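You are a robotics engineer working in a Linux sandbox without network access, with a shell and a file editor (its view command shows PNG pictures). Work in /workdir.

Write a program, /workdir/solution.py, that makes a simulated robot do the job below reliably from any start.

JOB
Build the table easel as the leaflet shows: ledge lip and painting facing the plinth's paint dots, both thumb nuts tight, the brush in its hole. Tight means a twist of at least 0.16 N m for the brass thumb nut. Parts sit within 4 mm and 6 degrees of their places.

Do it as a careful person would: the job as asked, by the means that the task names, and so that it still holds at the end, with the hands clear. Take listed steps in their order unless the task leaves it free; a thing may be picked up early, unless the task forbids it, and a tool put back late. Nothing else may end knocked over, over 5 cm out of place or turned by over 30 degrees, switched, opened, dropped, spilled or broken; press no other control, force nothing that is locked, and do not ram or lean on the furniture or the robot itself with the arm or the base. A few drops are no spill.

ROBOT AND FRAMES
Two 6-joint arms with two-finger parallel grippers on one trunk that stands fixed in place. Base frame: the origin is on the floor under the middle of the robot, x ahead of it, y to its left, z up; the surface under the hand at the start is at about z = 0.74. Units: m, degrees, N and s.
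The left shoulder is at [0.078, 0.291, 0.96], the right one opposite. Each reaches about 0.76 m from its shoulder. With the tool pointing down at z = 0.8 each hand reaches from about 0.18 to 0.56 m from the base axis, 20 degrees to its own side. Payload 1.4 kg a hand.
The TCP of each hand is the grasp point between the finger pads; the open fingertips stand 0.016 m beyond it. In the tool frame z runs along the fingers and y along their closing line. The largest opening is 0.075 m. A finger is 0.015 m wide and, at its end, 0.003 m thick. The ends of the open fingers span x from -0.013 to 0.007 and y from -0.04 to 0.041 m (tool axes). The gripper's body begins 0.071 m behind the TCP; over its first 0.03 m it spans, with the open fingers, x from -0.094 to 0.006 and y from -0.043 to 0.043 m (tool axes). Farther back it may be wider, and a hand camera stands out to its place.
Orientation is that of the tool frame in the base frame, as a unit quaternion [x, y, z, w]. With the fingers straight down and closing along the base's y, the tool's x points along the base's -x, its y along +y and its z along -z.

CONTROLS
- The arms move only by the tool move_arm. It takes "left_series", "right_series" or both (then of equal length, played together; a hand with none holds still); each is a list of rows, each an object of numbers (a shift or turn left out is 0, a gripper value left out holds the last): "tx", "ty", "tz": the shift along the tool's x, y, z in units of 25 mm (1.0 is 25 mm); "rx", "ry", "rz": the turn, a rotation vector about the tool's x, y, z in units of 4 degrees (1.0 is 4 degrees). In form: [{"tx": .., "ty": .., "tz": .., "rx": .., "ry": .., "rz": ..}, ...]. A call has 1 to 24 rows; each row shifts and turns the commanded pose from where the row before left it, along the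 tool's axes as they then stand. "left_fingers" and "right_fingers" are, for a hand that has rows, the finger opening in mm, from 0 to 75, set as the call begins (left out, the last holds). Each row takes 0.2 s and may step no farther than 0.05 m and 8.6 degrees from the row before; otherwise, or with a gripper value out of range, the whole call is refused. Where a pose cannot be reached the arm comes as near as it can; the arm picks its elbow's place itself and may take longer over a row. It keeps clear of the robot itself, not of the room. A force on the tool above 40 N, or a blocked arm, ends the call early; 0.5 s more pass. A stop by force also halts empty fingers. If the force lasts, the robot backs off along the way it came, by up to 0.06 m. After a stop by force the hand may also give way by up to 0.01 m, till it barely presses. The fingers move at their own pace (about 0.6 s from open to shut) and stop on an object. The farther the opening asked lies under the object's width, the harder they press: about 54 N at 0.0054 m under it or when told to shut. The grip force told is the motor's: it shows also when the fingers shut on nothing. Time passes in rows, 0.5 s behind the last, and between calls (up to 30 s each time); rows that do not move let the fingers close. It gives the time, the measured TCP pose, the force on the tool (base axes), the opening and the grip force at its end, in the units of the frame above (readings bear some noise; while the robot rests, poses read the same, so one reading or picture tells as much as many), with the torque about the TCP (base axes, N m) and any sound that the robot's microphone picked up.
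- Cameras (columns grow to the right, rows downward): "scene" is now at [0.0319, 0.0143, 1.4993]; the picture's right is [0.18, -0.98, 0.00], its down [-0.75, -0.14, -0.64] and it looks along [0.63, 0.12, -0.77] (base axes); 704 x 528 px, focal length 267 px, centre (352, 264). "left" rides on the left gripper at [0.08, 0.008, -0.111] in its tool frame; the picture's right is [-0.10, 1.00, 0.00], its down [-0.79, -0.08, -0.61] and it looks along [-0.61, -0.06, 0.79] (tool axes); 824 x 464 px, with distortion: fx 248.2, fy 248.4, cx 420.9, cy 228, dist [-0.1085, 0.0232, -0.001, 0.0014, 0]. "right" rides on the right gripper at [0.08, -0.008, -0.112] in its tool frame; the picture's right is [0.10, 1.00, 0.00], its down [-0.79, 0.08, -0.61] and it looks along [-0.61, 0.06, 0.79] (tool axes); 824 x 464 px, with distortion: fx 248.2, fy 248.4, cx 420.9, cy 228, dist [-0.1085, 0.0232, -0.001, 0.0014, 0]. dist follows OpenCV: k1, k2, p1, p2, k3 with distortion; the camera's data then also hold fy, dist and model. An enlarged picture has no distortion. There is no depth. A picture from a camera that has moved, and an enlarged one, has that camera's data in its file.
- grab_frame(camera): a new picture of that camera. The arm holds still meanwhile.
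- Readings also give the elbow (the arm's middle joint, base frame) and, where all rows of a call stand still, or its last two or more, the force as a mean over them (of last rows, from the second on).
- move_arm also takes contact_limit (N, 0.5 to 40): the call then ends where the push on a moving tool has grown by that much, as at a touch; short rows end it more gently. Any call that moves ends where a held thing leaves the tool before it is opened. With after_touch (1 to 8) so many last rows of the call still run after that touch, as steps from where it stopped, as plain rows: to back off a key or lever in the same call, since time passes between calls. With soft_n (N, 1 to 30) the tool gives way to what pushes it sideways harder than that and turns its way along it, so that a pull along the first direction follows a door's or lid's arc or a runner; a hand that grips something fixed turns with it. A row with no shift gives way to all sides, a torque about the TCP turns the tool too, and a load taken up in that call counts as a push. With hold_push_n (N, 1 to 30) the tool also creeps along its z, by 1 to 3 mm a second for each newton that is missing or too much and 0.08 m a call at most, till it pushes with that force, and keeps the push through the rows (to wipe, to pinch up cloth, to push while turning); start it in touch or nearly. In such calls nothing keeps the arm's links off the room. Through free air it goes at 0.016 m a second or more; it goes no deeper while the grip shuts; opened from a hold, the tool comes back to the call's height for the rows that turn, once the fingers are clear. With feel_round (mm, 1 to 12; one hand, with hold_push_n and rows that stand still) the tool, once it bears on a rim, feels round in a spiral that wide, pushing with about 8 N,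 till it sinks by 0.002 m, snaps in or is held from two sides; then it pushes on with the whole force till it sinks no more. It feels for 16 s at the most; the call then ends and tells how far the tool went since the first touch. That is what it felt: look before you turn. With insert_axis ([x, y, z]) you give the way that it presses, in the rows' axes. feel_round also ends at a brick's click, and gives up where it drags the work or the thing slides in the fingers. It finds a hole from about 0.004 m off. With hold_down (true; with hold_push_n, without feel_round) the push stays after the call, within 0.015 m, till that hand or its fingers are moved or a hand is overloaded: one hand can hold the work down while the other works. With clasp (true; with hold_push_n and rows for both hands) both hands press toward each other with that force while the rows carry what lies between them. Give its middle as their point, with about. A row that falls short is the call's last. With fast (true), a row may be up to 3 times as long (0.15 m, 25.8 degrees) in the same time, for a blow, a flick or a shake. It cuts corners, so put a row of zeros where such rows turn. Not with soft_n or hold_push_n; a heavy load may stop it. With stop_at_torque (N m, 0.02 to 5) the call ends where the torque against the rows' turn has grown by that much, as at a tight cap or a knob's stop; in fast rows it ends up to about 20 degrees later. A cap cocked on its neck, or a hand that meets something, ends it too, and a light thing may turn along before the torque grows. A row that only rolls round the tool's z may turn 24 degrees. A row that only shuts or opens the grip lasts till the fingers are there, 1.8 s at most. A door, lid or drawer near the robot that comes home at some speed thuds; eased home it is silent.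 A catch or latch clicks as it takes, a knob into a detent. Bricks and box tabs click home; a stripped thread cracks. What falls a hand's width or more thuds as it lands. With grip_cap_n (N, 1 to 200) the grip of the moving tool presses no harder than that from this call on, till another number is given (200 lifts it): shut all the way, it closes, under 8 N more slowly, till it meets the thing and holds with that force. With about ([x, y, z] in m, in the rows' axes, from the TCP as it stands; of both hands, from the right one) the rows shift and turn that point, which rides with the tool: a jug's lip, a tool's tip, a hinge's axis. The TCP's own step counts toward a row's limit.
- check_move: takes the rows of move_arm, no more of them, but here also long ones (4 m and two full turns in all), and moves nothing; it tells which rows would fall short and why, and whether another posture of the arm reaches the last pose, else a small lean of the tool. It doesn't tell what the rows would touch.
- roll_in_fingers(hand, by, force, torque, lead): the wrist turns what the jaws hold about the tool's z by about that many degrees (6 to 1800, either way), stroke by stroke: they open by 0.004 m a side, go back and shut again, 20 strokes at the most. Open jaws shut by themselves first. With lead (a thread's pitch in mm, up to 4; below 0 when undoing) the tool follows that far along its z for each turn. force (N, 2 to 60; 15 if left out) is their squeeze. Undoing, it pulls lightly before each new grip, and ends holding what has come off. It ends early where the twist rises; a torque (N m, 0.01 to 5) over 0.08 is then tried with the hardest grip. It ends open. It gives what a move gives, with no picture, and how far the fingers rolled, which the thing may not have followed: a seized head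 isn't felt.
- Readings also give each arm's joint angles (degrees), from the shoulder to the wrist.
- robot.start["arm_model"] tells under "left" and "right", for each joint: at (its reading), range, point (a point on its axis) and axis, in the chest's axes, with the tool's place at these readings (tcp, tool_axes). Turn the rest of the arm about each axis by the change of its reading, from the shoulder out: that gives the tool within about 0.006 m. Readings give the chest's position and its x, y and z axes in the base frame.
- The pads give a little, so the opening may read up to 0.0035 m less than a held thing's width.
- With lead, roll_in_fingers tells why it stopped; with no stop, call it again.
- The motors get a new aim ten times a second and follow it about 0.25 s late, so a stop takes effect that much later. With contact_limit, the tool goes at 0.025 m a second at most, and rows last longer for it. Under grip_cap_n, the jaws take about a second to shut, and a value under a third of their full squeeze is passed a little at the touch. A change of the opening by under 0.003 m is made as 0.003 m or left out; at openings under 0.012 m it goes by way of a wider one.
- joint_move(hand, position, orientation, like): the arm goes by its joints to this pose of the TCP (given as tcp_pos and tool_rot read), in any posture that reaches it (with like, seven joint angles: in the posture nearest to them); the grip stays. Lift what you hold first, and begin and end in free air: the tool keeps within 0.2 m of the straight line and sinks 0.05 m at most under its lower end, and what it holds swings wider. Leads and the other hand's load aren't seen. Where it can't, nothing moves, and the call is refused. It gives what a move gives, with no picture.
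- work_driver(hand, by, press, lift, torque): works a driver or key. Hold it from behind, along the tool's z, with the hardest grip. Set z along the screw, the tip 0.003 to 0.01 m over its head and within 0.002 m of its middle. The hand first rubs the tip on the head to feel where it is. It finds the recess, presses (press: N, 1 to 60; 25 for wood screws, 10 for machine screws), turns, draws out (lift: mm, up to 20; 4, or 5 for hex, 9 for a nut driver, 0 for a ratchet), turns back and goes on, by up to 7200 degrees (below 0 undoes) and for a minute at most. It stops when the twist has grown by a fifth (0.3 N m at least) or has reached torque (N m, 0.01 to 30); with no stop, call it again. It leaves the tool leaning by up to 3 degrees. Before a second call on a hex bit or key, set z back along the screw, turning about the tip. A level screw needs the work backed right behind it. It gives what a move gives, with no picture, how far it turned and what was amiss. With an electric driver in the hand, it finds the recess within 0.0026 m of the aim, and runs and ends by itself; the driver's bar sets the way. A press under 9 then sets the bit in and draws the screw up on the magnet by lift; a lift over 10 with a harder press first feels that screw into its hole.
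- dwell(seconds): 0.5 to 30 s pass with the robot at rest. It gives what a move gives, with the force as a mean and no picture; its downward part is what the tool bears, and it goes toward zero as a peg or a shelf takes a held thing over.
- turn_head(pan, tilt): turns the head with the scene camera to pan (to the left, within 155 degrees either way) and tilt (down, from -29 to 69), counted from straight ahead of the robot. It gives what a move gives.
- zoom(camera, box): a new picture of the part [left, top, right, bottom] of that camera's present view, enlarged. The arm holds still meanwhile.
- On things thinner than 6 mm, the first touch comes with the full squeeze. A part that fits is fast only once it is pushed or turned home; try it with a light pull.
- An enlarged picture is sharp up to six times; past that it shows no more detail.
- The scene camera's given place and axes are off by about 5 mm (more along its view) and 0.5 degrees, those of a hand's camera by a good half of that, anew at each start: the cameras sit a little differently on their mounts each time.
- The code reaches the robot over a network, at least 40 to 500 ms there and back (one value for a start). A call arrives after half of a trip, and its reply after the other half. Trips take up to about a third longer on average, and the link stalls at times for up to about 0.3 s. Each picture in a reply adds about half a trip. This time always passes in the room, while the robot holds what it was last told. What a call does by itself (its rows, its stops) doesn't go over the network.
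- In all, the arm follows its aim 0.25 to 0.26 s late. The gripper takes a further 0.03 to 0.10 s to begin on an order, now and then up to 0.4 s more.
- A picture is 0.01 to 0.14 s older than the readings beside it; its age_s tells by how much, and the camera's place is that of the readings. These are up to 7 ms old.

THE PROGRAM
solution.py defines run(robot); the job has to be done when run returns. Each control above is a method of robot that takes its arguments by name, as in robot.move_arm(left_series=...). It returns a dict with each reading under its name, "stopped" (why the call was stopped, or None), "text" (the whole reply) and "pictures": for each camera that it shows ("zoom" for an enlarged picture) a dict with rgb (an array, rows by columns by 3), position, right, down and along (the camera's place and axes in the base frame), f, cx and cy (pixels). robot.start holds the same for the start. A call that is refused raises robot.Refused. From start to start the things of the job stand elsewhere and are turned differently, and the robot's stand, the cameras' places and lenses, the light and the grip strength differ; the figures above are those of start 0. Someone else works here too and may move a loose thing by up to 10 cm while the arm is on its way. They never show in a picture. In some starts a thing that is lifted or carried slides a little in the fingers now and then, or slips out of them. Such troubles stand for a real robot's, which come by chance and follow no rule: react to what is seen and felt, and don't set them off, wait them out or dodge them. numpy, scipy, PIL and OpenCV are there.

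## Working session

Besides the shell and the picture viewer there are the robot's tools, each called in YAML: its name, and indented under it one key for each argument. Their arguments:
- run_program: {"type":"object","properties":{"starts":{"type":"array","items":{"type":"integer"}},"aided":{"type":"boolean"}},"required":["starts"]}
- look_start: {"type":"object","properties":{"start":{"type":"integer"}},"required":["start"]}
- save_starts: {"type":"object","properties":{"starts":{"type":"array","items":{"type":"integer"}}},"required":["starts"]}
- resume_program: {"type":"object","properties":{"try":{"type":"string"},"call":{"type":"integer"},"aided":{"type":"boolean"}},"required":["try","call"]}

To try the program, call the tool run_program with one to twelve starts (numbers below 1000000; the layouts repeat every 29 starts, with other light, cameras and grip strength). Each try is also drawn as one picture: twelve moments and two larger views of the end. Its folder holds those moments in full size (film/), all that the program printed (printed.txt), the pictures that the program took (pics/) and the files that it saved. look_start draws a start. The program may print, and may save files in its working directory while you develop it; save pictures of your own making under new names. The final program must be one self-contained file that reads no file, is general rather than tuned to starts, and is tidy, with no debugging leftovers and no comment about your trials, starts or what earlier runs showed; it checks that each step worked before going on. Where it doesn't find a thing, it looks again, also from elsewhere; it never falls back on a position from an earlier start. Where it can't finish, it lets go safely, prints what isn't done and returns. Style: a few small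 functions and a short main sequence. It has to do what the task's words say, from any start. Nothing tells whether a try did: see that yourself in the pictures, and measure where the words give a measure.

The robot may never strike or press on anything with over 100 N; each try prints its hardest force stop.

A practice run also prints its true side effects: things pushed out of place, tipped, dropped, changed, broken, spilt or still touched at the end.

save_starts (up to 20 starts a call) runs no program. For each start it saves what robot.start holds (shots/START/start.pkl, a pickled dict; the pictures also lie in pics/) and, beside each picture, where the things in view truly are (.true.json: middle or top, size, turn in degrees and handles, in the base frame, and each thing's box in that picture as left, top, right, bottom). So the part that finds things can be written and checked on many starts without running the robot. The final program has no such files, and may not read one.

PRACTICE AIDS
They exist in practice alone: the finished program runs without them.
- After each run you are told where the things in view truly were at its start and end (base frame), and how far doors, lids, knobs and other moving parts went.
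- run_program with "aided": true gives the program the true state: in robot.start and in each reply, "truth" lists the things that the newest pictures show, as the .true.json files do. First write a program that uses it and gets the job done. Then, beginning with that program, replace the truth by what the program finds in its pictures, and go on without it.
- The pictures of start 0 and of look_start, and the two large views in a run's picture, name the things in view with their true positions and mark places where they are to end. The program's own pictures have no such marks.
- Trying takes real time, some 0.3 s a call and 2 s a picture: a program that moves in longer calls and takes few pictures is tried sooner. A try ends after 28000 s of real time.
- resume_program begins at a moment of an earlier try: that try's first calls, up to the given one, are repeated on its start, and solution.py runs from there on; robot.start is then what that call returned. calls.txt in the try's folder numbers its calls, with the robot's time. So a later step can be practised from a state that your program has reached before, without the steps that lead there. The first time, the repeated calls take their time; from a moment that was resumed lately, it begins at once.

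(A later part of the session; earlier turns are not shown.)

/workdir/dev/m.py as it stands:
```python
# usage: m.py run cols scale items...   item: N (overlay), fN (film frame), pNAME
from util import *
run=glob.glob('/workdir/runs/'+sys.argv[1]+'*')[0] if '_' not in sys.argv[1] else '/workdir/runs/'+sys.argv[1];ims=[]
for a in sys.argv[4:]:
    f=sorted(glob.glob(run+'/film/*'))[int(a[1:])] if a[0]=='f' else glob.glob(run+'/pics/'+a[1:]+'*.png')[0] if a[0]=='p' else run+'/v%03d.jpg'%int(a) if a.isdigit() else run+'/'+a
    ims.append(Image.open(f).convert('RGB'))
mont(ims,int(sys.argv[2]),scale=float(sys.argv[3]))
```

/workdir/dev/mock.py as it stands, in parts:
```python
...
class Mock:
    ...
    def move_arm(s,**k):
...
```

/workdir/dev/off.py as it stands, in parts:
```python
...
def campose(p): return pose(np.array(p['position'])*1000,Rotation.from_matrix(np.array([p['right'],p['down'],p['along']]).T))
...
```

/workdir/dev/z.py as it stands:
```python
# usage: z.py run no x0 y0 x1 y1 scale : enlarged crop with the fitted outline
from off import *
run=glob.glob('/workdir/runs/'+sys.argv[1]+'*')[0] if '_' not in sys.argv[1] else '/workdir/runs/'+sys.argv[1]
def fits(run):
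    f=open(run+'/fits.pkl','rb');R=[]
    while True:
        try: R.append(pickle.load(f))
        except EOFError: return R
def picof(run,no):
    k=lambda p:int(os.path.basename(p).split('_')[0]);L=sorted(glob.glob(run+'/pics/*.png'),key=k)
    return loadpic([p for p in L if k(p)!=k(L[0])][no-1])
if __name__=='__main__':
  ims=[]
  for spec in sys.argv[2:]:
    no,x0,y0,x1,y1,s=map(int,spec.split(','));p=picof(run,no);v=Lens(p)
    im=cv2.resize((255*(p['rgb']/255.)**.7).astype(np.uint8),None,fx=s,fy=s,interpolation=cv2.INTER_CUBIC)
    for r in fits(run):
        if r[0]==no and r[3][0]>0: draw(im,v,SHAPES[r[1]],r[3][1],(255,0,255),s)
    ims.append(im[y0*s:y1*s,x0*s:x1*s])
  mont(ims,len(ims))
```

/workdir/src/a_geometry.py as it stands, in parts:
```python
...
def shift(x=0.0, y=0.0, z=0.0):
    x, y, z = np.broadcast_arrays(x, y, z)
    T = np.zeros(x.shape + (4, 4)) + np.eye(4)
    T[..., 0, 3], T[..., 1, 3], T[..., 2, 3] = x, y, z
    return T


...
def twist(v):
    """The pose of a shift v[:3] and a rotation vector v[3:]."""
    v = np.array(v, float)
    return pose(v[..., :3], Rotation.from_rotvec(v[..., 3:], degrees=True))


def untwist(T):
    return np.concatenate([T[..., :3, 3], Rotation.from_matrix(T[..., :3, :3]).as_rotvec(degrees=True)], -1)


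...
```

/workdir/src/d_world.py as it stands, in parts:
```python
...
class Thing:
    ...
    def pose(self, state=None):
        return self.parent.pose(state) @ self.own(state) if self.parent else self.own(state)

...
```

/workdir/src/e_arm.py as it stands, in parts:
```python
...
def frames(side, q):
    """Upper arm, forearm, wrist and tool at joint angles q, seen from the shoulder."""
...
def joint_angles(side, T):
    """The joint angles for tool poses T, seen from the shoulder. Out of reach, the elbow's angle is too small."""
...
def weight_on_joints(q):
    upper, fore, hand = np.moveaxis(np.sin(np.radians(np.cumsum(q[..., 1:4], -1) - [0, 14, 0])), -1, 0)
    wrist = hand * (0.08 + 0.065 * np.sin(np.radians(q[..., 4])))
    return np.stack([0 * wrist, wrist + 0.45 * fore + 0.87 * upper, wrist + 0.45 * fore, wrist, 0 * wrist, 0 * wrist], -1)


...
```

```bash
cd /workdir/dev; cat off.py util.py; sed -n 50,62p ../runs/029_start4/calls.txt | cut -c1-200; ls ../runs/029_start4 | head -20
```

```text
from util import *
import time
for f in sorted(glob.glob('/workdir/src/[a-y]_*.py')): exec(compile(open(f).read(),f,'exec'))
def campose(p): return pose(np.array(p['position'])*1000,Rotation.from_matrix(np.array([p['right'],p['down'],p['along']]).T))
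KIND={'assembly leaflet':'leaflet','easel plinth':'plinth','easel upright':'upright','square spacer':'spacer','easel ledge':'ledge','painted canvas':'canvas','grooved clamp bar':'clamp bar','top rail':'rail','brass thumb nut':'nut','chubby brush':'brush','ledge board':'bar board','upright board':'upright board'}
def truth(ts):
    out=[]
    for t in ts:
        k=KIND.get(t['name'])
        if not k: continue
        c=np.array(t['centre'])*1000;T=shift(*c)@turn('z',t['yaw']+90)
        if k=='plinth': T=T@shift(z=13)
        if k=='ledge': T=T@shift(11,0,-2)
        if 'board' in k: T[2,3]=740;T=T@(shift(131) if 'bar' in k else shift(120,-60))
        if k=='upright': T=T@turn('x',90)
        out.append((k,T,t))
    return out
def draw(im,view,shape,T,col=(255,0,255),s=1):
    e=shape.edges[showing(shape.edges,T)];e=e[~shape.hides(inv(T)[:3,3],e[:,0],-.3)]
    for x,y in (view.pixels(apply(T,e[:,0]))+.5)*s-.5:
        if abs(x)+abs(y)<9999: cv2.circle(im,(int(x*16),int(y*16)),10,col,-1,cv2.LINE_AA,4)
def sight(view,shape):
    def f(T,pts,own=True):
        ok=view.holds(view.pixels(apply(T,pts)))
        return ok&~shape.hides(inv(T)[:3,3],pts,-.3) if own else ok
    return f
import sys,json,pickle,glob,os
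sys.path.insert(0,'/workdir/dev')
import numpy as np, cv2
from PIL import Image
np.set_printoptions(precision=2,suppress=True,linewidth=170)
def loadpic(path):
    d=json.load(open(path.replace('.png','.json')))
    d['rgb']=np.array(Image.open(path).convert('RGB'))
    return d
def proj(p,X):
    R=np.array([p['right'],p['down'],p['along']]); c=(X-np.array(p['position']))@R.T
    x,y=c[...,0]/c[...,2],c[...,1]/c[...,2]
    if 'dist' in p:
        k1,k2,p1,p2,k3=p['dist'];r=x*x+y*y;g=1+k1*r+k2*r*r
        x,y=x*g+2*p1*x*y+p2*(r+2*x*x),y*g+p1*(r+2*y*y)+2*p2*x*y
    return np.stack([p['f']*x+p['cx'],p.get('fy',p['f'])*y+p['cy']],-1)
def ortho(p,c,z,hx,hy,res=0.00025):
    xs=c[0]+np.arange(hx,-hx,-res);ys=c[1]+np.arange(hy,-hy,-res)
    X=np.stack([*np.meshgrid(xs,ys,indexing='ij'),np.full((len(xs),len(ys)),z)],-1)
    u=proj(p,X).astype(np.float32)
    return cv2.remap(p['rgb'],u[...,0],u[...,1],cv2.INTER_CUBIC)
def mont(ims,cols,path='/tmp/m.png',scale=1):
    ims=[np.asarray(i) for i in ims]
    if scale!=1: ims=[cv2.resize(i,None,fx=scale,fy=scale,interpolation=cv2.INTER_AREA) for i in ims]
    h=max(i.shape[0] for i in ims);w=max(i.shape[1] for i in ims);rows=(len(ims)+cols-1)//cols
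    m=np.zeros((h*rows,w*cols,3),np.uint8)
    for j,i in enumerate(ims): m[j//cols*h:j//cols*h+i.shape[0],j%cols*w:j%cols*w+i.shape[1]]=i if i.ndim==3 else i[...,None]
    Image.fromarray(m).save(path)
50 98.8 s zoom
51 99.1 s zoom
52 100.1 s move_arm
53 104.4 s move_arm
54 104.5 s zoom
55 104.9 s zoom
56 105.9 s move_arm
57 107.3 s move_arm
58 107.5 s zoom
59 107.8 s zoom
60 108.8 s move_arm
61 110.1 s move_arm
62 110.2 s zoom
calls.txt
film
film.png
fits.pkl
log.txt
pics
printed.txt
s1.state
s2.state
s3.state
s4.state
s5.state
solution.py
v001.jpg
v002.jpg
v003.jpg
v004.jpg
v005.jpg
v006.jpg
v007.jpg
```

```bash
cd /workdir/dev; export OMP_NUM_THREADS=1 OPENBLAS_NUM_THREADS=1; cat > c1.py <<'E'
from z import *
run='/workdir/runs/029_start4'
R=fits(run)
for r in R:
    if r[1]=='plinth' and r[2]=='left': print(r[0],'%.2f'%r[3][0],r[5],r[7][:3,3], np.array(r[4]['position'])*1000, r[4].get('age_s'))
E
python3 c1.py; python3 -c "
import json,glob
for f in sorted(glob.glob('/workdir/runs/029_start4/pics/*.json'))[28:34]: print(f[-20:],json.load(open(f)))" | cut -c1-400
```

```text
4/pics/062_zoom.json {'position': [0.01, 0.0112, 1.4768], 'right': [0.1973, -0.9804, 0.0], 'down': [-0.9137, -0.1838, -0.3624], 'along': [0.3552, 0.0715, -0.932], 'f': 1611.2, 'cx': 445.0, 'cy': 552.0, 'age_s': 0.041}
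4/pics/063_zoom.json {'position': [0.01, 0.0112, 1.4768], 'right': [0.1973, -0.9804, 0.0], 'down': [-0.9137, -0.1839, -0.3624], 'along': [0.3552, 0.0715, -0.932], 'f': 1611.2, 'cx': 445.0, 'cy': 552.0, 'age_s': 0.045}
4/pics/067_zoom.json {'position': [0.4323, 0.1581, 0.9259], 'right': [0.1498, 0.9876, 0.0483], 'down': [0.7455, -0.1449, 0.6506], 'along': [0.6495, -0.0615, -0.7579], 'f': 223.3, 'cx': 420.9, 'cy': 224.4, 'age_s': 0.036}
4/pics/068_zoom.json {'position': [0.01, 0.0112, 1.4768], 'right': [0.1973, -0.9804, 0.0], 'down': [-0.9137, -0.1839, -0.3624], 'along': [0.3552, 0.0715, -0.932], 'f': 1611.2, 'cx': 445.0, 'cy': 552.0, 'age_s': 0.039}
4/pics/071_zoom.json {'position': [0.4315, 0.16, 0.9178], 'right': [0.1456, 0.9881, 0.0496], 'down': [0.7526, -0.1432, 0.6427], 'along': [0.6421, -0.0562, -0.7645], 'f': 223.3, 'cx': 420.9, 'cy': 224.4, 'age_s': 0.048}
4/pics/072_zoom.json {'position': [0.01, 0.0112, 1.4768], 'right': [0.1973, -0.9803, 0.0], 'down': [-0.9137, -0.1839, -0.3624], 'along': [0.3552, 0.0715, -0.932], 'f': 1611.2, 'cx': 445.0, 'cy': 552.0, 'age_s': 0.032}Traceback (most recent call last):
  File "/workdir/dev/c1.py", line 1, in <module>
    from z import *
  File "/workdir/dev/z.py", line 3, in <module>
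    run=glob.glob('/workdir/runs/'+sys.argv[1]+'*')[0] if '_' not in sys.argv[1] else '/workdir/runs/'+sys.argv[1]
                                                                     ~~~~~~~~^^^
IndexError: list index out of range
```

```bash
cd /workdir/dev; export OMP_NUM_THREADS=1 OPENBLAS_NUM_THREADS=1; sed -i "s#^run=glob.*#run=None if len(sys.argv)<2 else (glob.glob('/workdir/runs/'+sys.argv[1]+'*') or [0])[0] if '_' not in sys.argv[1] else '/workdir/runs/'+sys.argv[1]#" z.py; python3 c1.py
```

```text
8 0.80 [ 26.63  55.38  50.09  80.28  68.83 -97.71] [535.84 149.67 930.47] [545.8 161.7 931.9] 0.035
9 0.78 [-16.73  28.17 103.13  61.91  33.62 -75.06] [343.49 405.8  880.31] [338.1 406.6 881.5] 0.028
10 0.85 [ 33.94 -17.21 149.62  -3.1  105.84 -61.21] [287.73 278.23 986.76] [297.6 288.4 989.2] 0.042
11 0.98 [ 61.79  51.68  73.2   70.4  132.96 -49.46] [312.68  22.5  991.08] [ 335.3   19.1 1007.9] 0.031
12 0.89 [17.82 21.4  91.58 53.17 95.3  -1.17] [327.91 214.61 999.62] [ 326.7  229.9 1011.9] 0.052
13 0.85 [ 49.01  15.2  118.51  19.21 138.59  81.51] [277.98 -29.46 913.43] [277.2 -10.3 897.8] 0.034
14 0.90 [-13.61  -5.96 144.64  -0.13  53.51  91.26] [ 300.81  224.44 1050.87] [ 309.9  224.2 1042.2] 0.038
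15 0.79 [ 44.03  57.91  50.44  78.66 129.18 107.38] [ 382.82 -108.2   889.12] [379.5 -91.  885.2] 0.034
28 0.15 [17.82 66.63 38.05 73.   93.28 14.64] [431.5  142.55 910.08] [432.3 158.1 925.9] 0.036
30 0.43 [17.58 66.77 39.9  71.61 93.26 14.67] [430.76 144.61 901.76] [431.5 160.  917.8] 0.048
32 0.43 [17.78 66.76 39.97 71.68 93.39 14.84] [429.88 143.19 901.7 ] [430.7 158.6 917.8] 0.054
34 0.41 [17.64 67.28 38.9  72.57 93.38 14.84] [430.41 144.05 902.47] [431.3 159.4 918.7] 0.036
36 0.44 [17.8  67.74 38.11 72.51 93.51 14.86] [431.78 142.44 901.19] [432.6 157.9 917.3] 0.042
38 0.42 [17.59 66.6  40.71 71.35 93.46 14.83] [429.4  144.89 900.2 ] [430.2 160.2 916.4] 0.027
40 0.43 [17.75 66.67 40.4  71.6  93.47 14.82] [429.13 143.84 900.99] [430.  159.2 917.2] 0.033
```

```bash
cd /workdir/dev; export OMP_NUM_THREADS=1 OPENBLAS_NUM_THREADS=1; cat > c1.py <<'E'
from z import *
run='/workdir/runs/029_start4'
X=np.array([[495,35,766],[495,255,766],[565,-25,748],[546,297.6,748],[623,-210,750.]])
for no,px in ((28,[[269,75],[621,45],[262,150],[621,109],[156,196]]),(30,[[262,177],[581,156],[256,225],[590,190],[142,266]])):
    p=picof(run,no);K=np.array([[p['f'],0,p['cx']],[0,p['f'],p['cy']],[0,0,1]]);C=inv(campose(p))
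    ok,r,t=cv2.solvePnP(X,np.array(px,float),K,None,cv2.Rodrigues(C[:3,:3])[0],C[:3,3].copy().reshape(3,1),True)
    T=inv(pose(t.ravel(),Rotation.from_rotvec(r.ravel())));print(no,p['f'],p['cx'],p['cy'],T[:3,3],T[:3,2],'read',campose(p)[:3,3],p['along'],untwist(inv(campose(p))@T), cv2.projectPoints(X,r,t,K,None)[0][:,0]-px)
E
python3 c1.py; python3 m.py 029_start4 3 0.5 f8 f9 f10 f11 28 30
```

```text
28 223.3 420.9 224.4 [433.17 143.89 928.86] [ 0.83 -0.07 -0.55] read [432.3 158.1 925.9] [0.6495, -0.0615, -0.7579] [-13.76   4.63  -0.8  -16.15   0.79  -5.47] [[-0.66  0.03]
 [-1.46  0.76]
 [ 1.75 -0.71]
 [ 2.   -0.72]
 [-0.98  0.34]]
30 223.3 420.9 224.4 [400.99 152.01 894.91] [ 0.77 -0.04 -0.63] read [431.5 160.  917.8] [0.6421, -0.0562, -0.7645] [-13.47 -36.53  -1.64 -10.38   1.93  -4.22] [[ 0.74  1.08]
 [-1.44 -0.65]
 [-0.31  0.36]
 [ 1.76 -0.  ]
 [-0.7  -1.11]]
```

View /tmp/m.png

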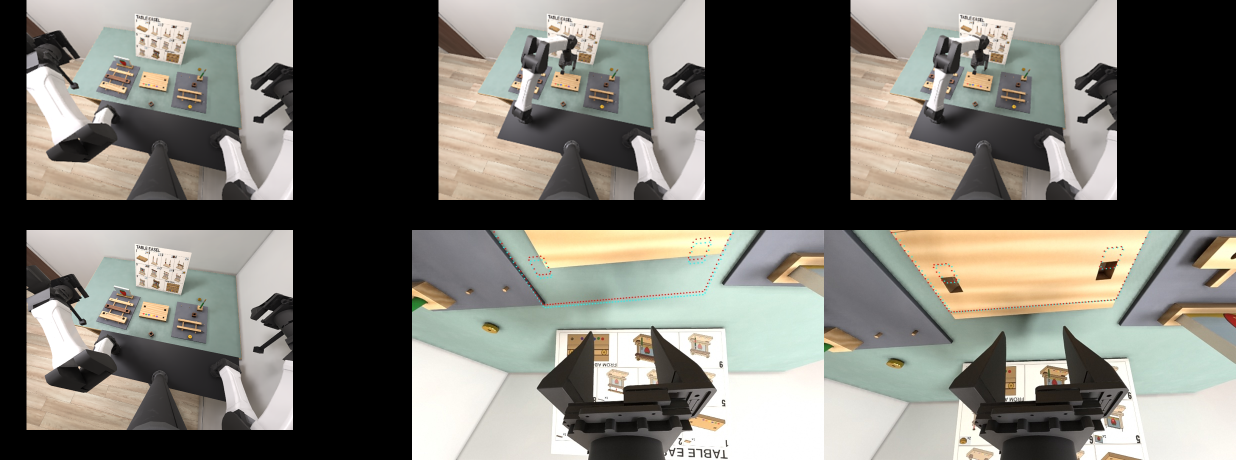

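```bash
cd /workdir; for s in 11 12 13; do grep -h -B5 "not where it had been" runs/029_start$s/log.txt | cut -c1-150; echo; done; for s in 0 1 3 5 6 9 10 11 12 13; do echo $s $(grep -c " OK " runs/029_start$s/log.txt) $(grep " FAIL " runs/029_start$s/log.txt | awk '{print $4}' | sort | uniq -c | tr '\n' ' '); done
```

```text
[309 525s] STEP 9 fit ['canvas'] cpu 40
[309 525s]   choose canvas [482.4 493.9 798.0] 0.0 0.1 left tilt 10 skew 0
[313 536s]   obs canvas left v134 FAIL 0.50 [0.5 1.8 0.9 0.8 -0.3 0.5] -> [482.4 493.9 798.0]
[314 536s]   search canvas left v135 0.00 None
[316 542s]   search canvas scene v136 0.93 [482.3 492.2 798.0 0.0 -0.0 -0.2]
[316 542s] TROUBLE the canvas was not where it had been ['run', 'attempt', 'fit', 'pick']

[598 1156s] STEP 13 fasten [2] cpu 57
[598 1156s]   choose nut [249.0 -200.5 750.0] 85.0 1.7 left tilt 10 skew 0
[601 1163s]   obs nut left v218 FAIL 0.07 [-0.5 0.3 0.1 -1.1 0.6 -0.0] -> [249.0 -200.5 750.0]
[602 1163s]   search nut left v219 0.64 None
[605 1172s]   search nut scene v220 0.91 [339.1 -197.3 750.1 -0.6 -2.0 -41.0]
[605 1172s] TROUBLE the nut was not where it had been ['attempt', 'fasten', 'fit', 'pick']

[61 140s]   choose upright [222.8 450.1 764.5] -85.0 0.6 left tilt 54 skew 0
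[64 148s]   obs upright left v31 FAIL 0.36 [1.3 6.0 -1.8 0.4 -0.2 0.7] -> [222.8 450.1 764.5]
[65 148s]   search upright left v32 0.57 None
[67 154s]   search upright scene v33 0.63 None
[71 154s]   search upright scene v34 0.73 [235.9 468.9 764.9 89.5 -18.5 -18.2]
[71 154s] TROUBLE the upright was not where it had been ['run', 'attempt', 'fit', 'pick']
--
[405 772s] SEATED canvas [26.0 -1.5 81.5] [1.0 -1.5 -0.5 0.0 -0.2 0.3]
[405 772s] STEP 10 fit ['clamp bar'] cpu 49
[405 772s]   choose clamp bar [485.0 324.8 764.0] 0.0 0.2 left tilt 15 skew 0
[410 787s]   obs clamp bar left v173 FAIL 0.21 [-8.8 3.0 8.3 -0.8 0.5 -1.6] -> [485.0 324.8 764.0]
[411 787s]   search clamp bar left v174 0.81 [488.7 359.6 763.3 0.2 -0.4 153.6]
[411 787s] TROUBLE the clamp bar was not where it had been ['run', 'attempt', 'fit', 'pick']
--
[455 850s] SEATED clamp bar [24.8 -0.8 136.0] [-0.2 -0.8 1.0 -0.2 0.4 -0.1]
[455 850s] STEP 11 fit ['rail'] cpu 55
[455 850s]   choose rail [552.7 334.8 760.4] 0.0 0.2 left tilt 15 skew 0
[459 862s]   obs rail left v198 FAIL 0.20 [1.9 4.1 -7.8 1.1 -0.2 -0.3] -> [552.7 334.8 760.4]
[460 862s]   search rail left v199 0.80 [555.5 353.5 760.5 -3.1 0.7 162.2]
[460 862s] TROUBLE the rail was not where it had been ['run', 'attempt', 'fit', 'pick']

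0 664 13 clamp 153 upright
1 217 13 upright
3 705 6 brush 3 canvas 1 plinth 1 spacer 67 upright
5 564 9 canvas 1 ledge 67 upright
6 420 1 plinth 1 spacer 50 upright
9 202 1 plinth 15 upright
10 447 1 plinth 34 upright
11 895 1 canvas 2 ledge 6 plinth 1 rail 110 upright
12 417 1 nut 7 plinth 42 upright
13 388 1 clamp 1 plinth 1 rail 26 upright
```

```bash
cd /workdir/dev; export OMP_NUM_THREADS=1 OPENBLAS_NUM_THREADS=1; cat > c2.py <<'E'
from z import *
from scipy.optimize import least_squares
PL={0:(475,145),1:(475,-5),3:(475,-5),4:(425,145),5:(475,-5),6:(425,95),8:(475,-5),9:(375,145),10:(425,45),11:(375,195),12:(425,95),13:(525,45)}
D=[]
for s,(x,y) in PL.items():
    run='/workdir/runs/029_start%d'%s;R=fits(run)
    for name in ('left','right'):
        rows=[r for r in R if r[1]=='plinth' and r[2]==name and r[0]<=26 and r[3][0]>0.6]
        side=1 if name=='right' else -1;sh=shift(60,-300*side,960)
        q=np.array([r[5] for r in rows]);seen=np.array([r[3][1] for r in rows]);noise=np.array([r[3][2] for r in rows])
        mount=inv(sh@frames(side,q[0])[-1])@campose(rows[0][4])
        D.append(dict(s=s,name=name,side=side,sh=sh,q=q,seen=seen,noise=noise,mount=mount,P=shift(x,y,766)))
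pickle.dump(D,open('cal2.pkl','wb'))
for d in D:
    if d['s'] in (4,8,10):
        print(d['s'],d['name'])
        for q,S in zip(d['q'],d['seen']):
            read=d['sh']@frames(d['side'],q)[-1];true=d['P']@inv(S)@inv(d['mount'])
            e=Rotation.from_matrix(true[:3,:3]@read[:3,:3].T).as_rotvec(degrees=True)
            print(q.round(),'dp',(true-read)[:3,3].round(1),'tool',untwist(inv(read)@true).round(1),'base rot',e.round(1))
E
python3 c2.py
```

```text
4 left
[ 27.  55.  50.  80.  69. -98.] dp [-9.3 -9.3 -3.1] tool [-10.8  -2.4   7.8  -6.8   1.   -0.8] base rot [-2.4 -5.6  3.2]
[-17.  28. 103.  62.  34. -75.] dp [-6.1  6.4 -1.7] tool [ 7.2 -1.7 -5.2 -4.5 -1.2  3.6] base rot [ 2.  -5.2  1.8]
[ 34. -17. 150.  -3. 106. -61.] dp [-14.4  -7.8  21.8] tool [-13.3   6.4 -22.9  -6.6  -4.3  -6. ] base rot [-7.8 -5.8  1.9]
[ 62.  52.  73.  70. 133. -49.] dp [-20.6 -10.  -12.5] tool [-20.6 -14.5  -6.6  -4.1  -4.1  -9.6] base rot [-9.3 -5.4  3.1]
[18. 21. 92. 53. 95. -1.] dp [ 0.3 -8.2  4.2] tool [-3.9 -7.2 -4.1  0.4 -8.1 -4.3] base rot [-3.9 -7.6  3.3]
[ 49.  15. 119.  19. 139.  82.] dp [-11.2 -10.9  16. ] tool [ -1.3  -7.9 -20.8   5.4  -0.2  -9.6] base rot [-9.2 -5.9  1.8]
[-14.  -6. 145.  -0.  54.  91.] dp [-12.    7.9  19.3] tool [  4.1  -5.3 -23.1   6.4   1.    1.2] base rot [-1.1 -6.3  1.5]
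[ 44.  58.  50.  79. 129. 107.] dp [-8.6 -9.1 -0.5] tool [ 9.6  2.8 -7.5  5.7  2.6 -9. ] base rot [-7.6 -7.3  3.1]
4 right
[  68.    5.  117.   40.  121. -109.] dp [-3.7  0.8 -5.8] tool [-6.4  0.3  2.7  0.7  0.3 -0.5] base rot [ 0.2 -0.4  0.8]
[  24.    5.  136.  -20.   49. -103.] dp [-4.   5.2  2.9] tool [-6.  -3.2  2.1 -0.2 -0.  -1.3] base rot [-0.6 -1.   0.5]
[  33.   13.   90.   71.   66. -102.] dp [-2.6  3.5  2.5] tool [-4.9 -1.1 -0.5  0.5  0.3 -0.8] base rot [ 0.2 -0.9  0.5]
[ 54.  43.  78.  21.  95. -75.] dp [-1.4  2.7 -1.5] tool [-2.8  0.5  1.8 -0.1  0.  -1. ] base rot [-0.5 -0.4  0.8]
[44. 50. 42. 66. 82. -0.] dp [-0.   3.7 -0.5] tool [-2.2  2.4  1.8 -0.2  0.1 -1.1] base rot [-0.1 -0.2  1. ]
[21. 71. 45. 51. 30. 81.] dp [-0.3  1.  -1.7] tool [-0.8 -0.4  1.7 -0.   0.2 -1.1] base rot [ 0.4 -0.9  0.6]
[ 66.  23.  91.  27. 110.  82.] dp [ 1.6 -0.4 -1. ] tool [-1.1 -0.6  1.5  0.1  0.7 -0.9] base rot [-0.4  0.2  1. ]
[ 18.  23. 108.  26.  46.  82.] dp [0.4 1.2 1. ] tool [ 1.   1.2  0.2 -0.1  0.2 -1.2] base rot [ 0.1 -0.9  0.8]
8 left
[ 63.  -6. 118.  52. 114. -80.] dp [14.1 10.4 -8.8] tool [13.5 -3.1 13.8  4.1  1.6  1.1] base rot [4.2 1.4 0.9]
[ 64.  46.  55.  70. 128. -79.] dp [16.6  9.9 -9.8] tool [ 9.9 -1.6 19.2  3.5  1.6  2.2] base rot [4.2 1.2 0.7]
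[ 31. -30. 150.  -4.  92. -64.] dp [ 13.4   1.9 -17.4] tool [11.9 -6.3 17.5  3.8  2.7 -0.2] base rot [2.3 4.  0.8]
[14. 45. 59. 68. 39. -0.] dp [ 7.7  0.8 -8.2] tool [-5.8  8.9  3.8 -1.5  2.8 -4.1] base rot [2.6 4.4 0.7]
[ 18.  20. 152. -63.  48.  38.] dp [ 19.7   3.  -18. ] tool [-4.8 24.1 10.8 -3.2  1.8 -3.5] base rot [1.7 4.6 1.4]
[  5. -12. 133.  37.  63.  78.] dp [  4.5   3.3 -12.8] tool [-9.   2.9 10.3 -4.4 -0.2 -2.6] base rot [1.4 4.8 0.8]
[ 64.   9. 117.  22. 134. 103.] dp [ 16.8  18.2 -15.5] tool [-14.1  12.9  22.1  -3.3  -2.    2.9] base rot [4.5 1.3 1. ]
[ 38.  21.  73.  67.  91. 108.] dp [  5.5  13.8 -15.4] tool [-16.2   4.2  13.4  -4.4  -2.7  -0.4] base rot [3.9 3.3 0.8]
8 right
[  49.   -0.  152.  -18.  100. -109.] dp [ 13.  -13.5 -23.5] tool [ 9.3 22.3 18.  -5.  -2.6 -0.5] base rot [-3.6  4.4  0.3]
[ 44.  34.  79.  54.  94. -98.] dp [  4.3 -17.7 -11. ] tool [13.4 13.4  9.7 -5.4 -2.2 -0.2] base rot [-2.9  5.   0.2]
[ -1.  16. 123.  21.  31. -22.] dp [6.6 2.7 0. ] tool [-5.6 -2.7  3.5 -2.2  1.6  4.7] base rot [1.6 5.2 0. ]
[ 77.  27.  86.  58. 148.   4.] dp [ 26.9 -11.3   3.7] tool [  3.1 -19.1  22.1  -1.2   1.7  -2.6] base rot [-2.7  2.   0.2]
[ 20.  15. 136. -28.  63.  44.] dp [ 12.   -5.2 -15.8] tool [ -5.1 -16.7  10.7   2.3   3.8   2.7] base rot [-0.9  5.1  0.6]
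[ 8. 17. 97. 64. 72. 64.] dp [ 6.7 -3.7 -2.8] tool [-7.3  3.1  1.5  3.3  3.5  1.5] base rot [ 1.   4.9 -0.1]
[ 37. -20. 133.  30.  97.  93.] dp [ 12.1 -14.6 -17.2] tool [-17.5  -8.6  16.6   5.2   0.8  -0.1] base rot [-2.2  4.8  0.2]
10 left
[ 17.  37.  67.  69.  63. -96.] dp [ 3.2  7.5 -0.1] tool [ 7.4 -0.  -3.5  2.7 -1.8 -1.2] base rot [-0.5  3.4 -0.5]
[ 40.  15. 107.  26.  89. -76.] dp [ 4.3 11.3 -8. ] tool [13.  -4.7  4.4  4.2 -0.7  0.6] base rot [ 1.7  3.6 -1.5]
[  5.   6. 143. -10.  47. -73.] dp [ 2.6  4.7 -5.8] tool [ 7.9  0.   0.9  2.8 -0.8 -1.6] base rot [-0.6  3.  -1.4]
[ 60.  26.  78.  65. 130.  -1.] dp [ 7.2 14.7 -1.3] tool [ 9.3 10.4  8.5  1.4  2.9  3.2] base rot [ 3.1  3.2 -0.8]
[ 42.  15. 140. -27. 117.  24.] dp [  2.5  14.  -11.2] tool [ 8.1 14.9  6.4 -0.1  3.3  2.9] base rot [ 2.8  2.9 -1.7]
[ 29. -14. 115.  64.  93.  79.] dp [-3.1 10.4 -1.6] tool [-5.9  9.2 -0.  -3.5  1.7  1.1] base rot [ 1.2  3.7 -1.1]
[ 28.  38.  52.  76.  92. 103.] dp [-3.5  8.9 -3.6] tool [-7.8  6.3  1.9 -4.1  0.   1. ] base rot [ 1.3  3.9 -1.1]
[ -9.  25.  92.  52.  50. 104.] dp [-0.5  1.6  1. ] tool [-0.6 -0.1 -1.9 -3.   0.5 -1.5] base rot [-1.5  2.9 -0.9]
10 right
[  52.   47.   66.   63.   83. -109.] dp [-7.  16.3  0.3] tool [-11.7 -13.2   2.1   4.4   2.2  -1.6] base rot [ 3.5 -3.7  1. ]
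[ 32.  17. 127. -18.  53. -68.] dp [-11.1   8.9  18. ] tool [-22.4  -3.5  -3.7   3.6  -1.1  -4.8] base rot [ 1.8 -5.8  0.7]
[ 78.  13.  97.  62. 124. -19.] dp [-18.2  20.7  -2.4] tool [-22.   14.3  -8.8   1.5  -3.4   1.6] base rot [ 3.8 -1.3  0.8]
[ 35.  -6. 113.  39.  89.  -1.] dp [-5.1 14.  11.2] tool [-9.6 14.4 -7.   0.3 -5.4 -1.7] base rot [ 2.2 -5.1  1.2]
[15. 65. 48. 80. 44. 25.] dp [-11.8   4.4  -8. ] tool [ 6.7 -5.4 12.3 -1.1 -4.  -5.4] base rot [ 1.3 -6.7  1. ]
[ 9. 20. 94. 72. 65. 72.] dp [-4.3  4.9 -1.8] tool [ 4.8 -1.8  4.3 -5.2 -2.3 -3.9] base rot [ 0.6 -6.7  1.2]
[ -6.  19. 134.   6.  24.  89.] dp [-14.2   2.3   7.7] tool [ 11.7 -10.5  -4.1  -2.2  -0.6  -6.7] base rot [-1.5 -6.9  0.4]
[ 62.  49.  70.  59. 142.  89.] dp [-11.5  14.5  -2.6] tool [ 12.6   7.6 -11.5  -3.1  -0.9   2.7] base rot [ 3.2 -2.6  0.7]
```

```bash
cd /workdir/dev; export OMP_NUM_THREADS=1 OPENBLAS_NUM_THREADS=1; cat > c3.py <<'E'
from z import *
from scipy.optimize import least_squares
D=pickle.load(open('cal2.pkl','rb'))
def model(d,e,q):
    sag=weight_on_joints(q)*e[[12,12,13,14,14,14]]
    qq=q+e[6:12]+sag
    if len(e)>21: qq=qq+e[21:27]*(q-[20,20,90,30,90,0])/90
    if len(e)>27: qq=qq+e[27:33]*np.cos(np.radians(2*q))+e[33:39]*np.sin(np.radians(2*q))
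    return d['sh']@twist(e[:6])@frames(d['side'],qq)[-1]@d['mount']@twist(e[15:21])
def solve(d,sig):
    sig=np.array(sig,float);W=[]
    for q,S,N in zip(d['q'],d['seen'],d['noise']):
        J=np.array([untwist(inv(inv(model(d,np.zeros(21),q))@d['P'])@inv(model(d,np.zeros(21),q+dq))@d['P'])/1e-3 for dq in np.eye(6)*1e-3]).T
        W.append(inv(np.linalg.cholesky(N+J@J.T*0.12**2)))
    W=np.array(W)
    def f(x):
        r=untwist(inv(inv(model(d,x*sig,d['q']))@d['P'])@d['seen']);return np.r_[(W@r[...,None]).ravel(),x]
    o=least_squares(f,np.zeros(len(sig)));n=len(d['q'])*6
    return o.x*sig,(o.fun[:n]**2).sum(),(o.fun**2).sum()+np.linalg.slogdet(o.jac.T@o.jac)[1]
if __name__=='__main__':
  M={'A':[5]*3+[.6]*3+[3]*6+[2]*3+[3]*3+[.4]*3,
   'shift':[15]*3+[.6]*3+[3]*6+[2]*3+[3]*3+[.4]*3,
   'rot':[5]*3+[3]*3+[3]*6+[2]*3+[3]*3+[.4]*3,
   'tool':[5]*3+[.6]*3+[3]*6+[2]*3+[15]*3+[.4]*3,
   'toolrot':[5]*3+[.6]*3+[3]*6+[2]*3+[3]*3+[3]*3,
   'gain':[5]*3+[.6]*3+[3]*6+[2]*3+[3]*3+[.4]*3+[1]*6,
   'shift+gain':[15]*3+[.6]*3+[3]*6+[2]*3+[3]*3+[.4]*3+[.4]*6}
  tot={k:0 for k in M}
  print(list(M))
  for d in D:
    o={k:solve(d,v) for k,v in M.items()}
    for k in M: tot[k]+=o[k][2]
    print(d['s'],d['name'][0],' '.join('%3.0f/%3.0f'%v[1:] for v in o.values()),' '.join('%.1f'%v for v in o['shift'][0]))
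  print(tot)
E
python3 c3.py
```

```text
['A', 'shift', 'rot', 'tool', 'toolrot', 'gain', 'shift+gain']
0 l  10/ 98  10/102  10/103  10/103  10/107   7/107   7/106 7.3 -1.7 -0.4 0.3 -0.6 0.0 -0.0 0.4 0.1 1.3 0.6 -0.6 -0.1 1.0 1.9 -2.0 -1.6 5.3 -0.2 -0.0 0.1
0 r   8/ 90   7/ 92   8/ 95   7/ 97   8/100   6/100   6/ 95 -12.5 1.9 1.6 -0.6 -0.4 -0.0 -0.1 -1.2 1.0 -3.7 -0.8 -2.2 0.6 0.1 0.3 -0.7 1.7 -2.8 -0.1 0.2 0.1
1 l   5/ 87   5/ 92   5/ 92   5/ 96   5/ 97   3/ 98   3/ 96 -5.8 2.6 1.2 0.5 -0.5 0.0 -0.6 0.2 0.0 -1.5 -2.0 1.9 0.2 0.2 0.4 -0.5 1.1 2.5 0.1 0.1 0.1
1 r   7/ 89   7/ 94   6/ 94   7/ 96   7/ 98   4/ 98   5/ 98 -4.9 -2.1 1.1 -0.6 -0.5 -0.0 -0.5 -0.2 -0.0 -0.9 -1.7 -0.1 0.3 0.1 1.9 2.0 1.1 -3.2 0.2 -0.0 -0.1
3 l   9/ 89   9/ 96   9/ 96   9/ 96   9/ 97   5/ 99   6/ 99 1.2 0.7 -0.6 0.2 0.0 -0.0 0.2 -0.4 -0.1 -0.0 0.5 1.8 0.2 0.4 0.5 3.0 -1.5 -3.2 -0.2 0.2 -0.0
3 r   7/ 85   7/ 90   7/ 91   7/ 92   7/ 94   6/ 95   6/ 94 5.6 -3.4 1.4 -0.3 -0.5 -0.0 -0.4 -0.1 0.7 0.8 -1.7 1.0 0.4 -0.0 0.5 0.1 -3.5 -2.8 0.2 -0.0 0.0
4 l  39/175  36/141  39/182  38/181  39/184  22/168  23/136 -33.2 8.3 -4.4 0.3 -0.1 -0.0 0.1 -2.0 -0.6 -6.7 -0.5 3.9 0.9 0.7 2.1 1.0 -2.0 6.3 0.3 0.1 -0.1
4 r   7/ 79   7/ 85   6/ 85   7/ 88   7/ 89   4/ 89   5/ 89 -0.5 1.4 1.4 -0.6 0.0 -0.0 -0.1 -1.0 0.1 -0.4 -0.6 -0.8 0.5 0.7 1.1 0.1 1.3 2.5 0.2 -0.0 -0.0
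5 l  10/ 91  10/ 97  10/ 95  10/100  10/100   9/103   9/102 -0.7 2.9 -0.0 0.4 -0.9 0.0 -0.5 0.7 0.1 -0.4 -1.8 1.8 0.2 0.1 0.7 -0.6 1.2 -0.8 -0.2 -0.1 -0.1
5 r   8/ 88   8/ 94   8/ 94   8/ 96   8/ 97   6/100   7/ 99 -2.6 1.6 2.9 -0.6 -0.4 0.0 0.2 -0.3 0.5 -1.2 1.0 -0.6 0.3 0.1 0.2 0.3 3.1 3.1 -0.0 0.3 0.2
6 l   9/ 90   9/ 96   9/ 96   9/ 98   9/ 99   6/100   7/100 1.1 -1.9 -0.4 0.1 -0.4 -0.0 0.2 -0.1 -0.3 -0.0 0.7 -0.6 0.4 1.5 1.5 -1.5 0.5 1.5 0.2 -0.0 0.1
6 r  13/105  11/101  13/110  12/113  13/114   9/113   9/104 -17.2 -1.9 4.9 -0.5 -0.4 0.0 0.4 -0.4 0.1 -4.5 0.7 1.9 0.3 1.1 0.9 0.4 -1.8 3.3 -0.1 -0.0 -0.0
8 l  10/100   8/ 93  10/106  11/106  10/108   7/108   6/ 97 20.0 -2.7 -3.9 0.2 -0.2 0.0 -0.1 -0.2 -0.1 4.5 0.7 0.6 0.5 0.7 0.3 2.5 0.9 3.0 -0.1 0.2 0.0
8 r  84/189  82/172  84/193  84/194  84/197  70/184  72/169 27.2 -0.7 -2.9 0.8 0.2 -0.0 -0.1 -0.1 1.2 4.6 -0.4 -0.2 -0.6 -0.1 3.1 0.8 1.2 3.7 -0.2 0.3 0.2
9 l  10/ 97  10/102  10/103   9/ 99  10/106   8/107   8/106 5.3 -1.0 -2.3 0.3 -0.4 -0.0 0.2 0.3 -0.4 1.6 0.0 -2.5 -0.4 0.3 1.2 2.2 -1.6 -7.5 0.0 0.1 0.0
9 r  14/112  13/115  13/115  13/110  14/121  10/122  11/119 7.4 -4.7 -0.9 -0.8 -0.7 -0.0 -0.7 0.0 0.0 1.7 -2.5 4.1 0.4 1.3 1.0 -0.3 3.1 9.3 -0.1 0.0 0.1
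10 l   8/ 94   7/ 92   8/100   8/102   8/102   6/104   5/ 96 14.6 4.4 0.1 0.3 -0.1 0.0 -0.2 0.1 0.3 3.2 -1.7 -1.1 0.1 0.3 0.5 2.2 1.0 -2.3 -0.3 0.2 0.0
10 r  14/120  11/105  14/125  13/128  14/129   8/126   6/106 -24.7 -1.2 5.7 -0.7 -0.4 0.0 0.0 0.1 0.1 -5.9 -0.0 -1.1 0.4 -0.2 0.5 0.5 -3.0 2.2 0.0 0.2 0.1
11 l   8/ 88   8/ 93   8/ 95   8/ 94   8/ 97   4/ 93   4/ 94 5.1 3.0 2.4 0.1 0.0 0.0 -0.1 0.1 0.3 0.2 -0.7 2.2 -0.4 0.8 2.3 -0.1 2.7 -3.9 0.0 0.2 0.1
11 r   5/ 83   5/ 87   5/ 87   5/ 92   5/ 92   3/ 92   4/ 91 8.1 -0.8 -0.1 -0.7 -0.7 -0.0 -0.4 -0.1 0.3 1.4 -1.7 -1.2 0.2 0.6 0.9 -1.4 -1.4 -0.6 -0.2 -0.1 -0.0
12 l   7/ 90   7/ 96   7/ 96   7/ 96   7/ 98   5/100   6/100 2.9 0.9 1.8 0.4 -0.2 0.0 -0.1 0.3 -0.1 0.7 -0.5 -1.3 -0.1 0.7 1.6 1.2 3.6 3.9 -0.4 0.1 0.1
12 r   9/ 92   8/ 92   9/ 99   9/ 99   9/101   6/100   6/ 95 13.9 0.3 1.3 -0.3 -0.0 0.0 0.1 -0.4 0.2 3.3 0.3 1.4 0.1 1.1 2.2 -1.7 -3.0 -2.8 0.1 -0.1 0.1
13 l   7/ 89   7/ 95   7/ 96   7/ 96   7/ 99   4/ 98   4/ 98 -3.6 -0.0 0.2 0.2 -0.2 -0.0 0.5 -0.2 -0.1 -1.0 1.8 1.1 0.3 0.5 1.9 -0.4 1.2 4.5 -0.2 -0.0 0.0
13 r   5/ 88   5/ 93   5/ 93   5/ 95   5/ 96   3/100   4/ 98 6.8 1.3 0.1 -0.4 -0.8 0.0 0.1 -0.4 0.9 1.1 0.1 -1.2 0.5 -0.2 1.1 1.6 -3.9 0.0 0.2 0.3 0.2
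{'A': np.float64(2407.4247812732647), 'shift': np.float64(2414.2314811029714), 'rot': np.float64(2539.363636820073), 'tool': np.float64(2567.5610315420936), 'toolrot': np.float64(2623.2146169850535), 'gain': np.float64(2602.652038514586), 'shift+gain': np.float64(2486.400249910276)}
```

```bash
cd /workdir/dev; export OMP_NUM_THREADS=1 OPENBLAS_NUM_THREADS=1; cat > c4.py <<'E'
import c3
from c3 import *
for d in D:
    f=sorted(glob.glob('/workdir/runs/029_start%d/pics/000_%s.json'%(d['s'],d['name'])))[0];p=json.load(open(f))
    d['q0']=joint_angles(d['side'],inv(d['sh'])@campose(p)@inv(d['mount']))
m0=c3.model
def comp(k,q0=None):
    def model(d,e,q):
        a=d['q0'] if q0 is None else np.array(q0,float)
        e=e.copy();e[:3]-=k*(frames(d['side'],a+e[6:12])[-1]-frames(d['side'],a)[-1])[:3,3]
        return m0(d,e,q)
    return model
print(np.array([d['q0'] for d in D]).mean(0),np.array([d['q0'] for d in D]).std(0))
for name,m,sig in (('comp',comp(1),[4]*3+[.6]*3+[3]*6+[2]*3+[3]*3+[.4]*3),('comp2',comp(1),[2.5]*3+[.5]*3+[.5,.5,.5,3,2,2]+[1]*3+[3]*3+[.25]*3),('comp2 fixed',comp(1,[26,15,95,70,90,26]),[2.5]*3+[.5]*3+[.5,.5,.5,3,2,2]+[1]*3+[3]*3+[.25]*3),('comp2 fixed0',comp(1,[0,15,95,70,90,0]),[2.5]*3+[.5]*3+[.5,.5,.5,3,2,2]+[1]*3+[3]*3+[.25]*3),('comp2 gain',comp(1),[2.5]*3+[.5]*3+[.5,.5,.5,3,2,2]+[1]*3+[3]*3+[.25]*3+[.25]*6)):
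    c3.model=m;o=[solve(d,sig) for d in D]
    print(name,sum(v[2] for v in o),np.median([v[1] for v in o]),'\n mean',np.mean([v[0] for v in o],0),'\n std',np.std([v[0] for v in o],0))
    if name=='comp2':
      for d,v in zip(D,o):
        if v[1]>25:
            print(d['s'],d['name'],v[0])
            for q,S in zip(d['q'],d['seen']):
                A=m(d,v[0],q)@inv(d['mount']);B=d['P']@inv(S)@inv(d['mount']);print(q.round(),(B-A)[:3,3],Rotation.from_matrix(B[:3,:3]@A[:3,:3].T).as_rotvec(degrees=True))
E
python3 c4.py
```

```text
[-3.34  9.6  96.1  74.12 90.21 -3.34] [29.21  6.44  7.85  3.3   0.43 28.98]
comp 2282.6497918668592 8.087208806623957 
 mean [ 0.1  -0.74  0.71 -0.07 -0.37 -0.09 -0.05 -0.21  0.25 -0.06 -0.43  0.35  0.22  0.32  1.22  0.34  0.09  0.84 -0.03  0.09  0.04] 
 std [1.91 3.59 1.41 0.46 0.26 0.4  0.55 0.52 0.42 2.81 1.1  1.73 0.32 0.46 0.79 1.36 2.21 3.81 0.19 0.13 0.08]
comp2 2028.8541184928076 9.729704059176495 
 mean [ 0.05 -0.86  0.35 -0.05 -0.38 -0.11 -0.02 -0.03  0.17 -0.03 -0.42  0.35  0.13  0.34  0.45  0.42  0.13  0.82 -0.02  0.08  0.04] 
 std [1.82 3.6  0.93 0.44 0.24 0.38 0.43 0.23 0.22 2.88 1.09 1.75 0.27 0.34 0.32 1.45 2.26 3.83 0.17 0.11 0.07]
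4 left [-4.27 -6.72  1.22  0.19 -0.23 -1.03 -0.8  -0.73 -0.19 -7.35 -0.46  3.9   0.21  0.12  0.49  0.92 -2.18  6.46  0.26  0.08 -0.09]
[ 27.  55.  50.  80.  69. -98.] [-0.13  1.38 -2.08] [ 0.5   0.45 -0.35]
[-17.  28. 103.  62.  34. -75.] [ 0.84 -1.47  0.46] [ 0.37 -0.55 -0.11]
[ 34. -17. 150.  -3. 106. -61.] [-0.42  0.07  0.11] [-0.12  0.07  0.04]
[ 62.  52.  73.  70. 133. -49.] [ 2.35 -0.53 -0.09] [-0.3   0.18  0.31]
[18. 21. 92. 53. 95. -1.] [ 0.84 -2.38  1.15] [ 0.01 -0.16 -0.2 ]
[ 49.  15. 119.  19. 139.  82.] [ 0.3   0.16 -0.18] [0.25 0.07 0.07]
[-14.  -6. 145.  -0.  54.  91.] [-0.42 -1.92 -0.13] [0.13 0.13 0.03]
[ 44.  58.  50.  79. 129. 107.] [-0.64  1.84 -0.86] [-0.05  0.13  0.25]
8 right [ 3.21 -2.85 -1.12  0.79  0.12 -0.44  0.31 -0.08  0.73  4.87 -0.48 -0.15 -0.62  0.36  1.12  1.07  1.29  3.35 -0.18  0.24  0.13]
[  49.   -0.  152.  -18.  100. -109.] [ 1.15 -1.86 -0.72] [-0.15  0.14 -0.07]
[ 44.  34.  79.  54.  94. -98.] [-1.72 -2.48 -4.62] [-0.34  0.64 -0.  ]
[ -1.  16. 123.  21.  31. -22.] [-2.24 -1.16  0.86] [-0.04 -0.03 -0.18]
[ 77.  27.  86.  58. 148.   4.] [2.86 3.85 4.22] [ 1.47 -0.02 -0.04]
[ 20.  15. 136. -28.  63.  44.] [-1.15 -1.32 -2.31] [-0.26  0.12  0.19]
[ 8. 17. 97. 64. 72. 64.] [-0.77  0.22 -0.02] [ 0.44 -0.1  -0.08]
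[ 37. -20. 133.  30.  97.  93.] [-0.59 -0.4   0.82] [ 0.15  0.24 -0.07]
comp2 fixed 1989.3486997146533 10.162511258266822 
 mean [ 0.03  0.22  0.41 -0.04 -0.37  0.02 -0.04  0.    0.14 -0.05 -0.41  0.35  0.12  0.4   0.46  0.48  0.12  0.81 -0.02  0.07  0.05] 
 std [1.51 2.98 0.88 0.42 0.23 0.38 0.35 0.18 0.19 2.92 1.09 1.74 0.24 0.34 0.29 1.47 2.25 3.93 0.17 0.11 0.07]
comp2 fixed0 1929.5006213371873 9.838130760116375 
 mean [ 0.25  0.19  0.31 -0.04 -0.37  0.   -0.05  0.01  0.15 -0.05 -0.42  0.34  0.11  0.35  0.46  0.46  0.05  0.88 -0.02  0.07  0.05] 
 std [0.9  1.01 0.9  0.44 0.22 0.1  0.24 0.18 0.21 2.93 1.09 1.73 0.25 0.25 0.3  1.44 2.22 3.91 0.17 0.11 0.07]
comp2 gain 2067.9017053234047 7.633926046771811 
 mean [-0.06 -0.86  0.37 -0.04 -0.39 -0.11 -0.01 -0.03  0.1   0.05 -0.43  0.34  0.15  0.33  0.34  0.44  0.13  0.75 -0.03  0.08  0.04 -0.11  0.02  0.01 -0.1  -0.05 -0.02] 
 std [1.68 3.57 0.78 0.41 0.25 0.38 0.42 0.21 0.2  2.89 1.09 1.74 0.23 0.29 0.23 1.45 2.19 3.79 0.17 0.1  0.07 0.09 0.04 0.11 0.07 0.09 0.06]
```

```bash
cd /workdir/dev; export OMP_NUM_THREADS=1 OPENBLAS_NUM_THREADS=1; cat > c5.py <<'E'
from off import *
for s in (0,4,8,10,12,6):
    st=pickle.load(open('/workdir/shots/%d/start.pkl'%s,'rb'))
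    for name,side in (('left',-1),('right',1)):
        q=np.array(st[name+'_joint angles'])[[0,1,3,4,5,6]]
        T=pose(np.multiply(st[name+'_tcp_pos'],1000),Rotation.from_quat(st[name+'_tool_rot']))
        F=shift(60,-300*side,960)@frames(side,q)[-1]
        print(s,name,q,(T-F)[:3,3],untwist(inv(F)@T)[3:],'elbow',np.array(st[name+'_elbow'])*1000-(shift(60,-300*side,960)@frames(side,q)[1])[:3,3])
E
python3 c5.py
```

```text
0 left [26.1  6.9 94.9 77.8 90.3 26. ] [0.18 0.14 0.25] [-0.02  0.03  0.02] elbow [-0.44 -0.15 -0.19]
0 right [-28.7   5.2 103.1  71.4  90.6 -28.4] [0.14 0.25 0.52] [ 0.02 -0.02 -0.07] elbow [-0.43  0.09 -0.01]
4 left [29.7 13.8 92.3 74.3 90.1 29.2] [-0.08  0.11  0.28] [-0.06  0.04 -0.04] elbow [-0.07  0.11 -0.48]
4 right [-27.9   6.1 101.8  72.   90.1 -27.7] [-0.24 -0.09  0.23] [0.09 0.04 0.03] elbow [ 0.43 -0.31 -0.51]
8 left [33.6 19.9 84.3 75.2 89.5 33.4] [ 0.01 -0.27  0.35] [ 0.05 -0.12  0.03] elbow [-0.4  -0.   -0.14]
8 right [12.9 19.5 84.9 75.1 89.5 12.8] [ 0.02 -0.15  0.23] [ 0.03 -0.08 -0.01] elbow [-0.4  -0.14  0.14]
10 left [-27.    5.4 102.8  71.8  90.6 -26.9] [-0.34  0.2   0.18] [ 0.08  0.07 -0.13] elbow [ 0.04 -0.36  0.27]
10 right [-38.9   4.2 104.   71.5  90.7 -38.6] [ 0.37 -0.04  0.06] [-0.05  0.03  0.04] elbow [ 0.49 -0.1  -0.29]
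12 left [-32.7   5.1 103.   72.2  90.7 -32.5] [ 0.22 -0.04  0.13] [ 0.08 -0.06  0.08] elbow [ 0.32  0.32 -0.05]
12 right [-33.4   5.1 102.8  72.3  90.4 -33.2] [ 0.12 -0.03  0.05] [ 0.12  0.07 -0.08] elbow [-0.19  0.03  0.05]
6 left [-31.8   5.4 102.7  71.9  90.7 -31.6] [-0.21  0.06  0.26] [ 0.02  0.09 -0.03] elbow [ 0.09  0.37 -0.03]
6 right [-34.6   5.2  94.8  79.6  90.6 -34.3] [-0.13  0.12 -0.08] [-0.03 -0.01  0.04] elbow [-0.26 -0.06  0.19]
```

```bash
cd /workdir; cat > solution.py <<'E'
def run(robot):
    print({k:v for k,v in robot.start.items() if k.startswith('left') or k=='time_s'})
    for i in range(2):
        r=robot.grab_frame(camera='left'); print(r['pictures']['left']['position'], r.get('left_joint angles'))
        r=robot.move_arm(left_series=[{}]*3); print(r['left_joint angles'], r['left_ft_force'], r['left_moment'])
    r=robot.move_arm(left_series=[{'tz':-0.5},{'tz':0.5},{}]); print(r['left_joint angles'], r['left_ft_force'], r['left_moment'])
    r=robot.grab_frame(camera='left'); print(r['pictures']['left']['position'])
E
```

```text
(no output)
```

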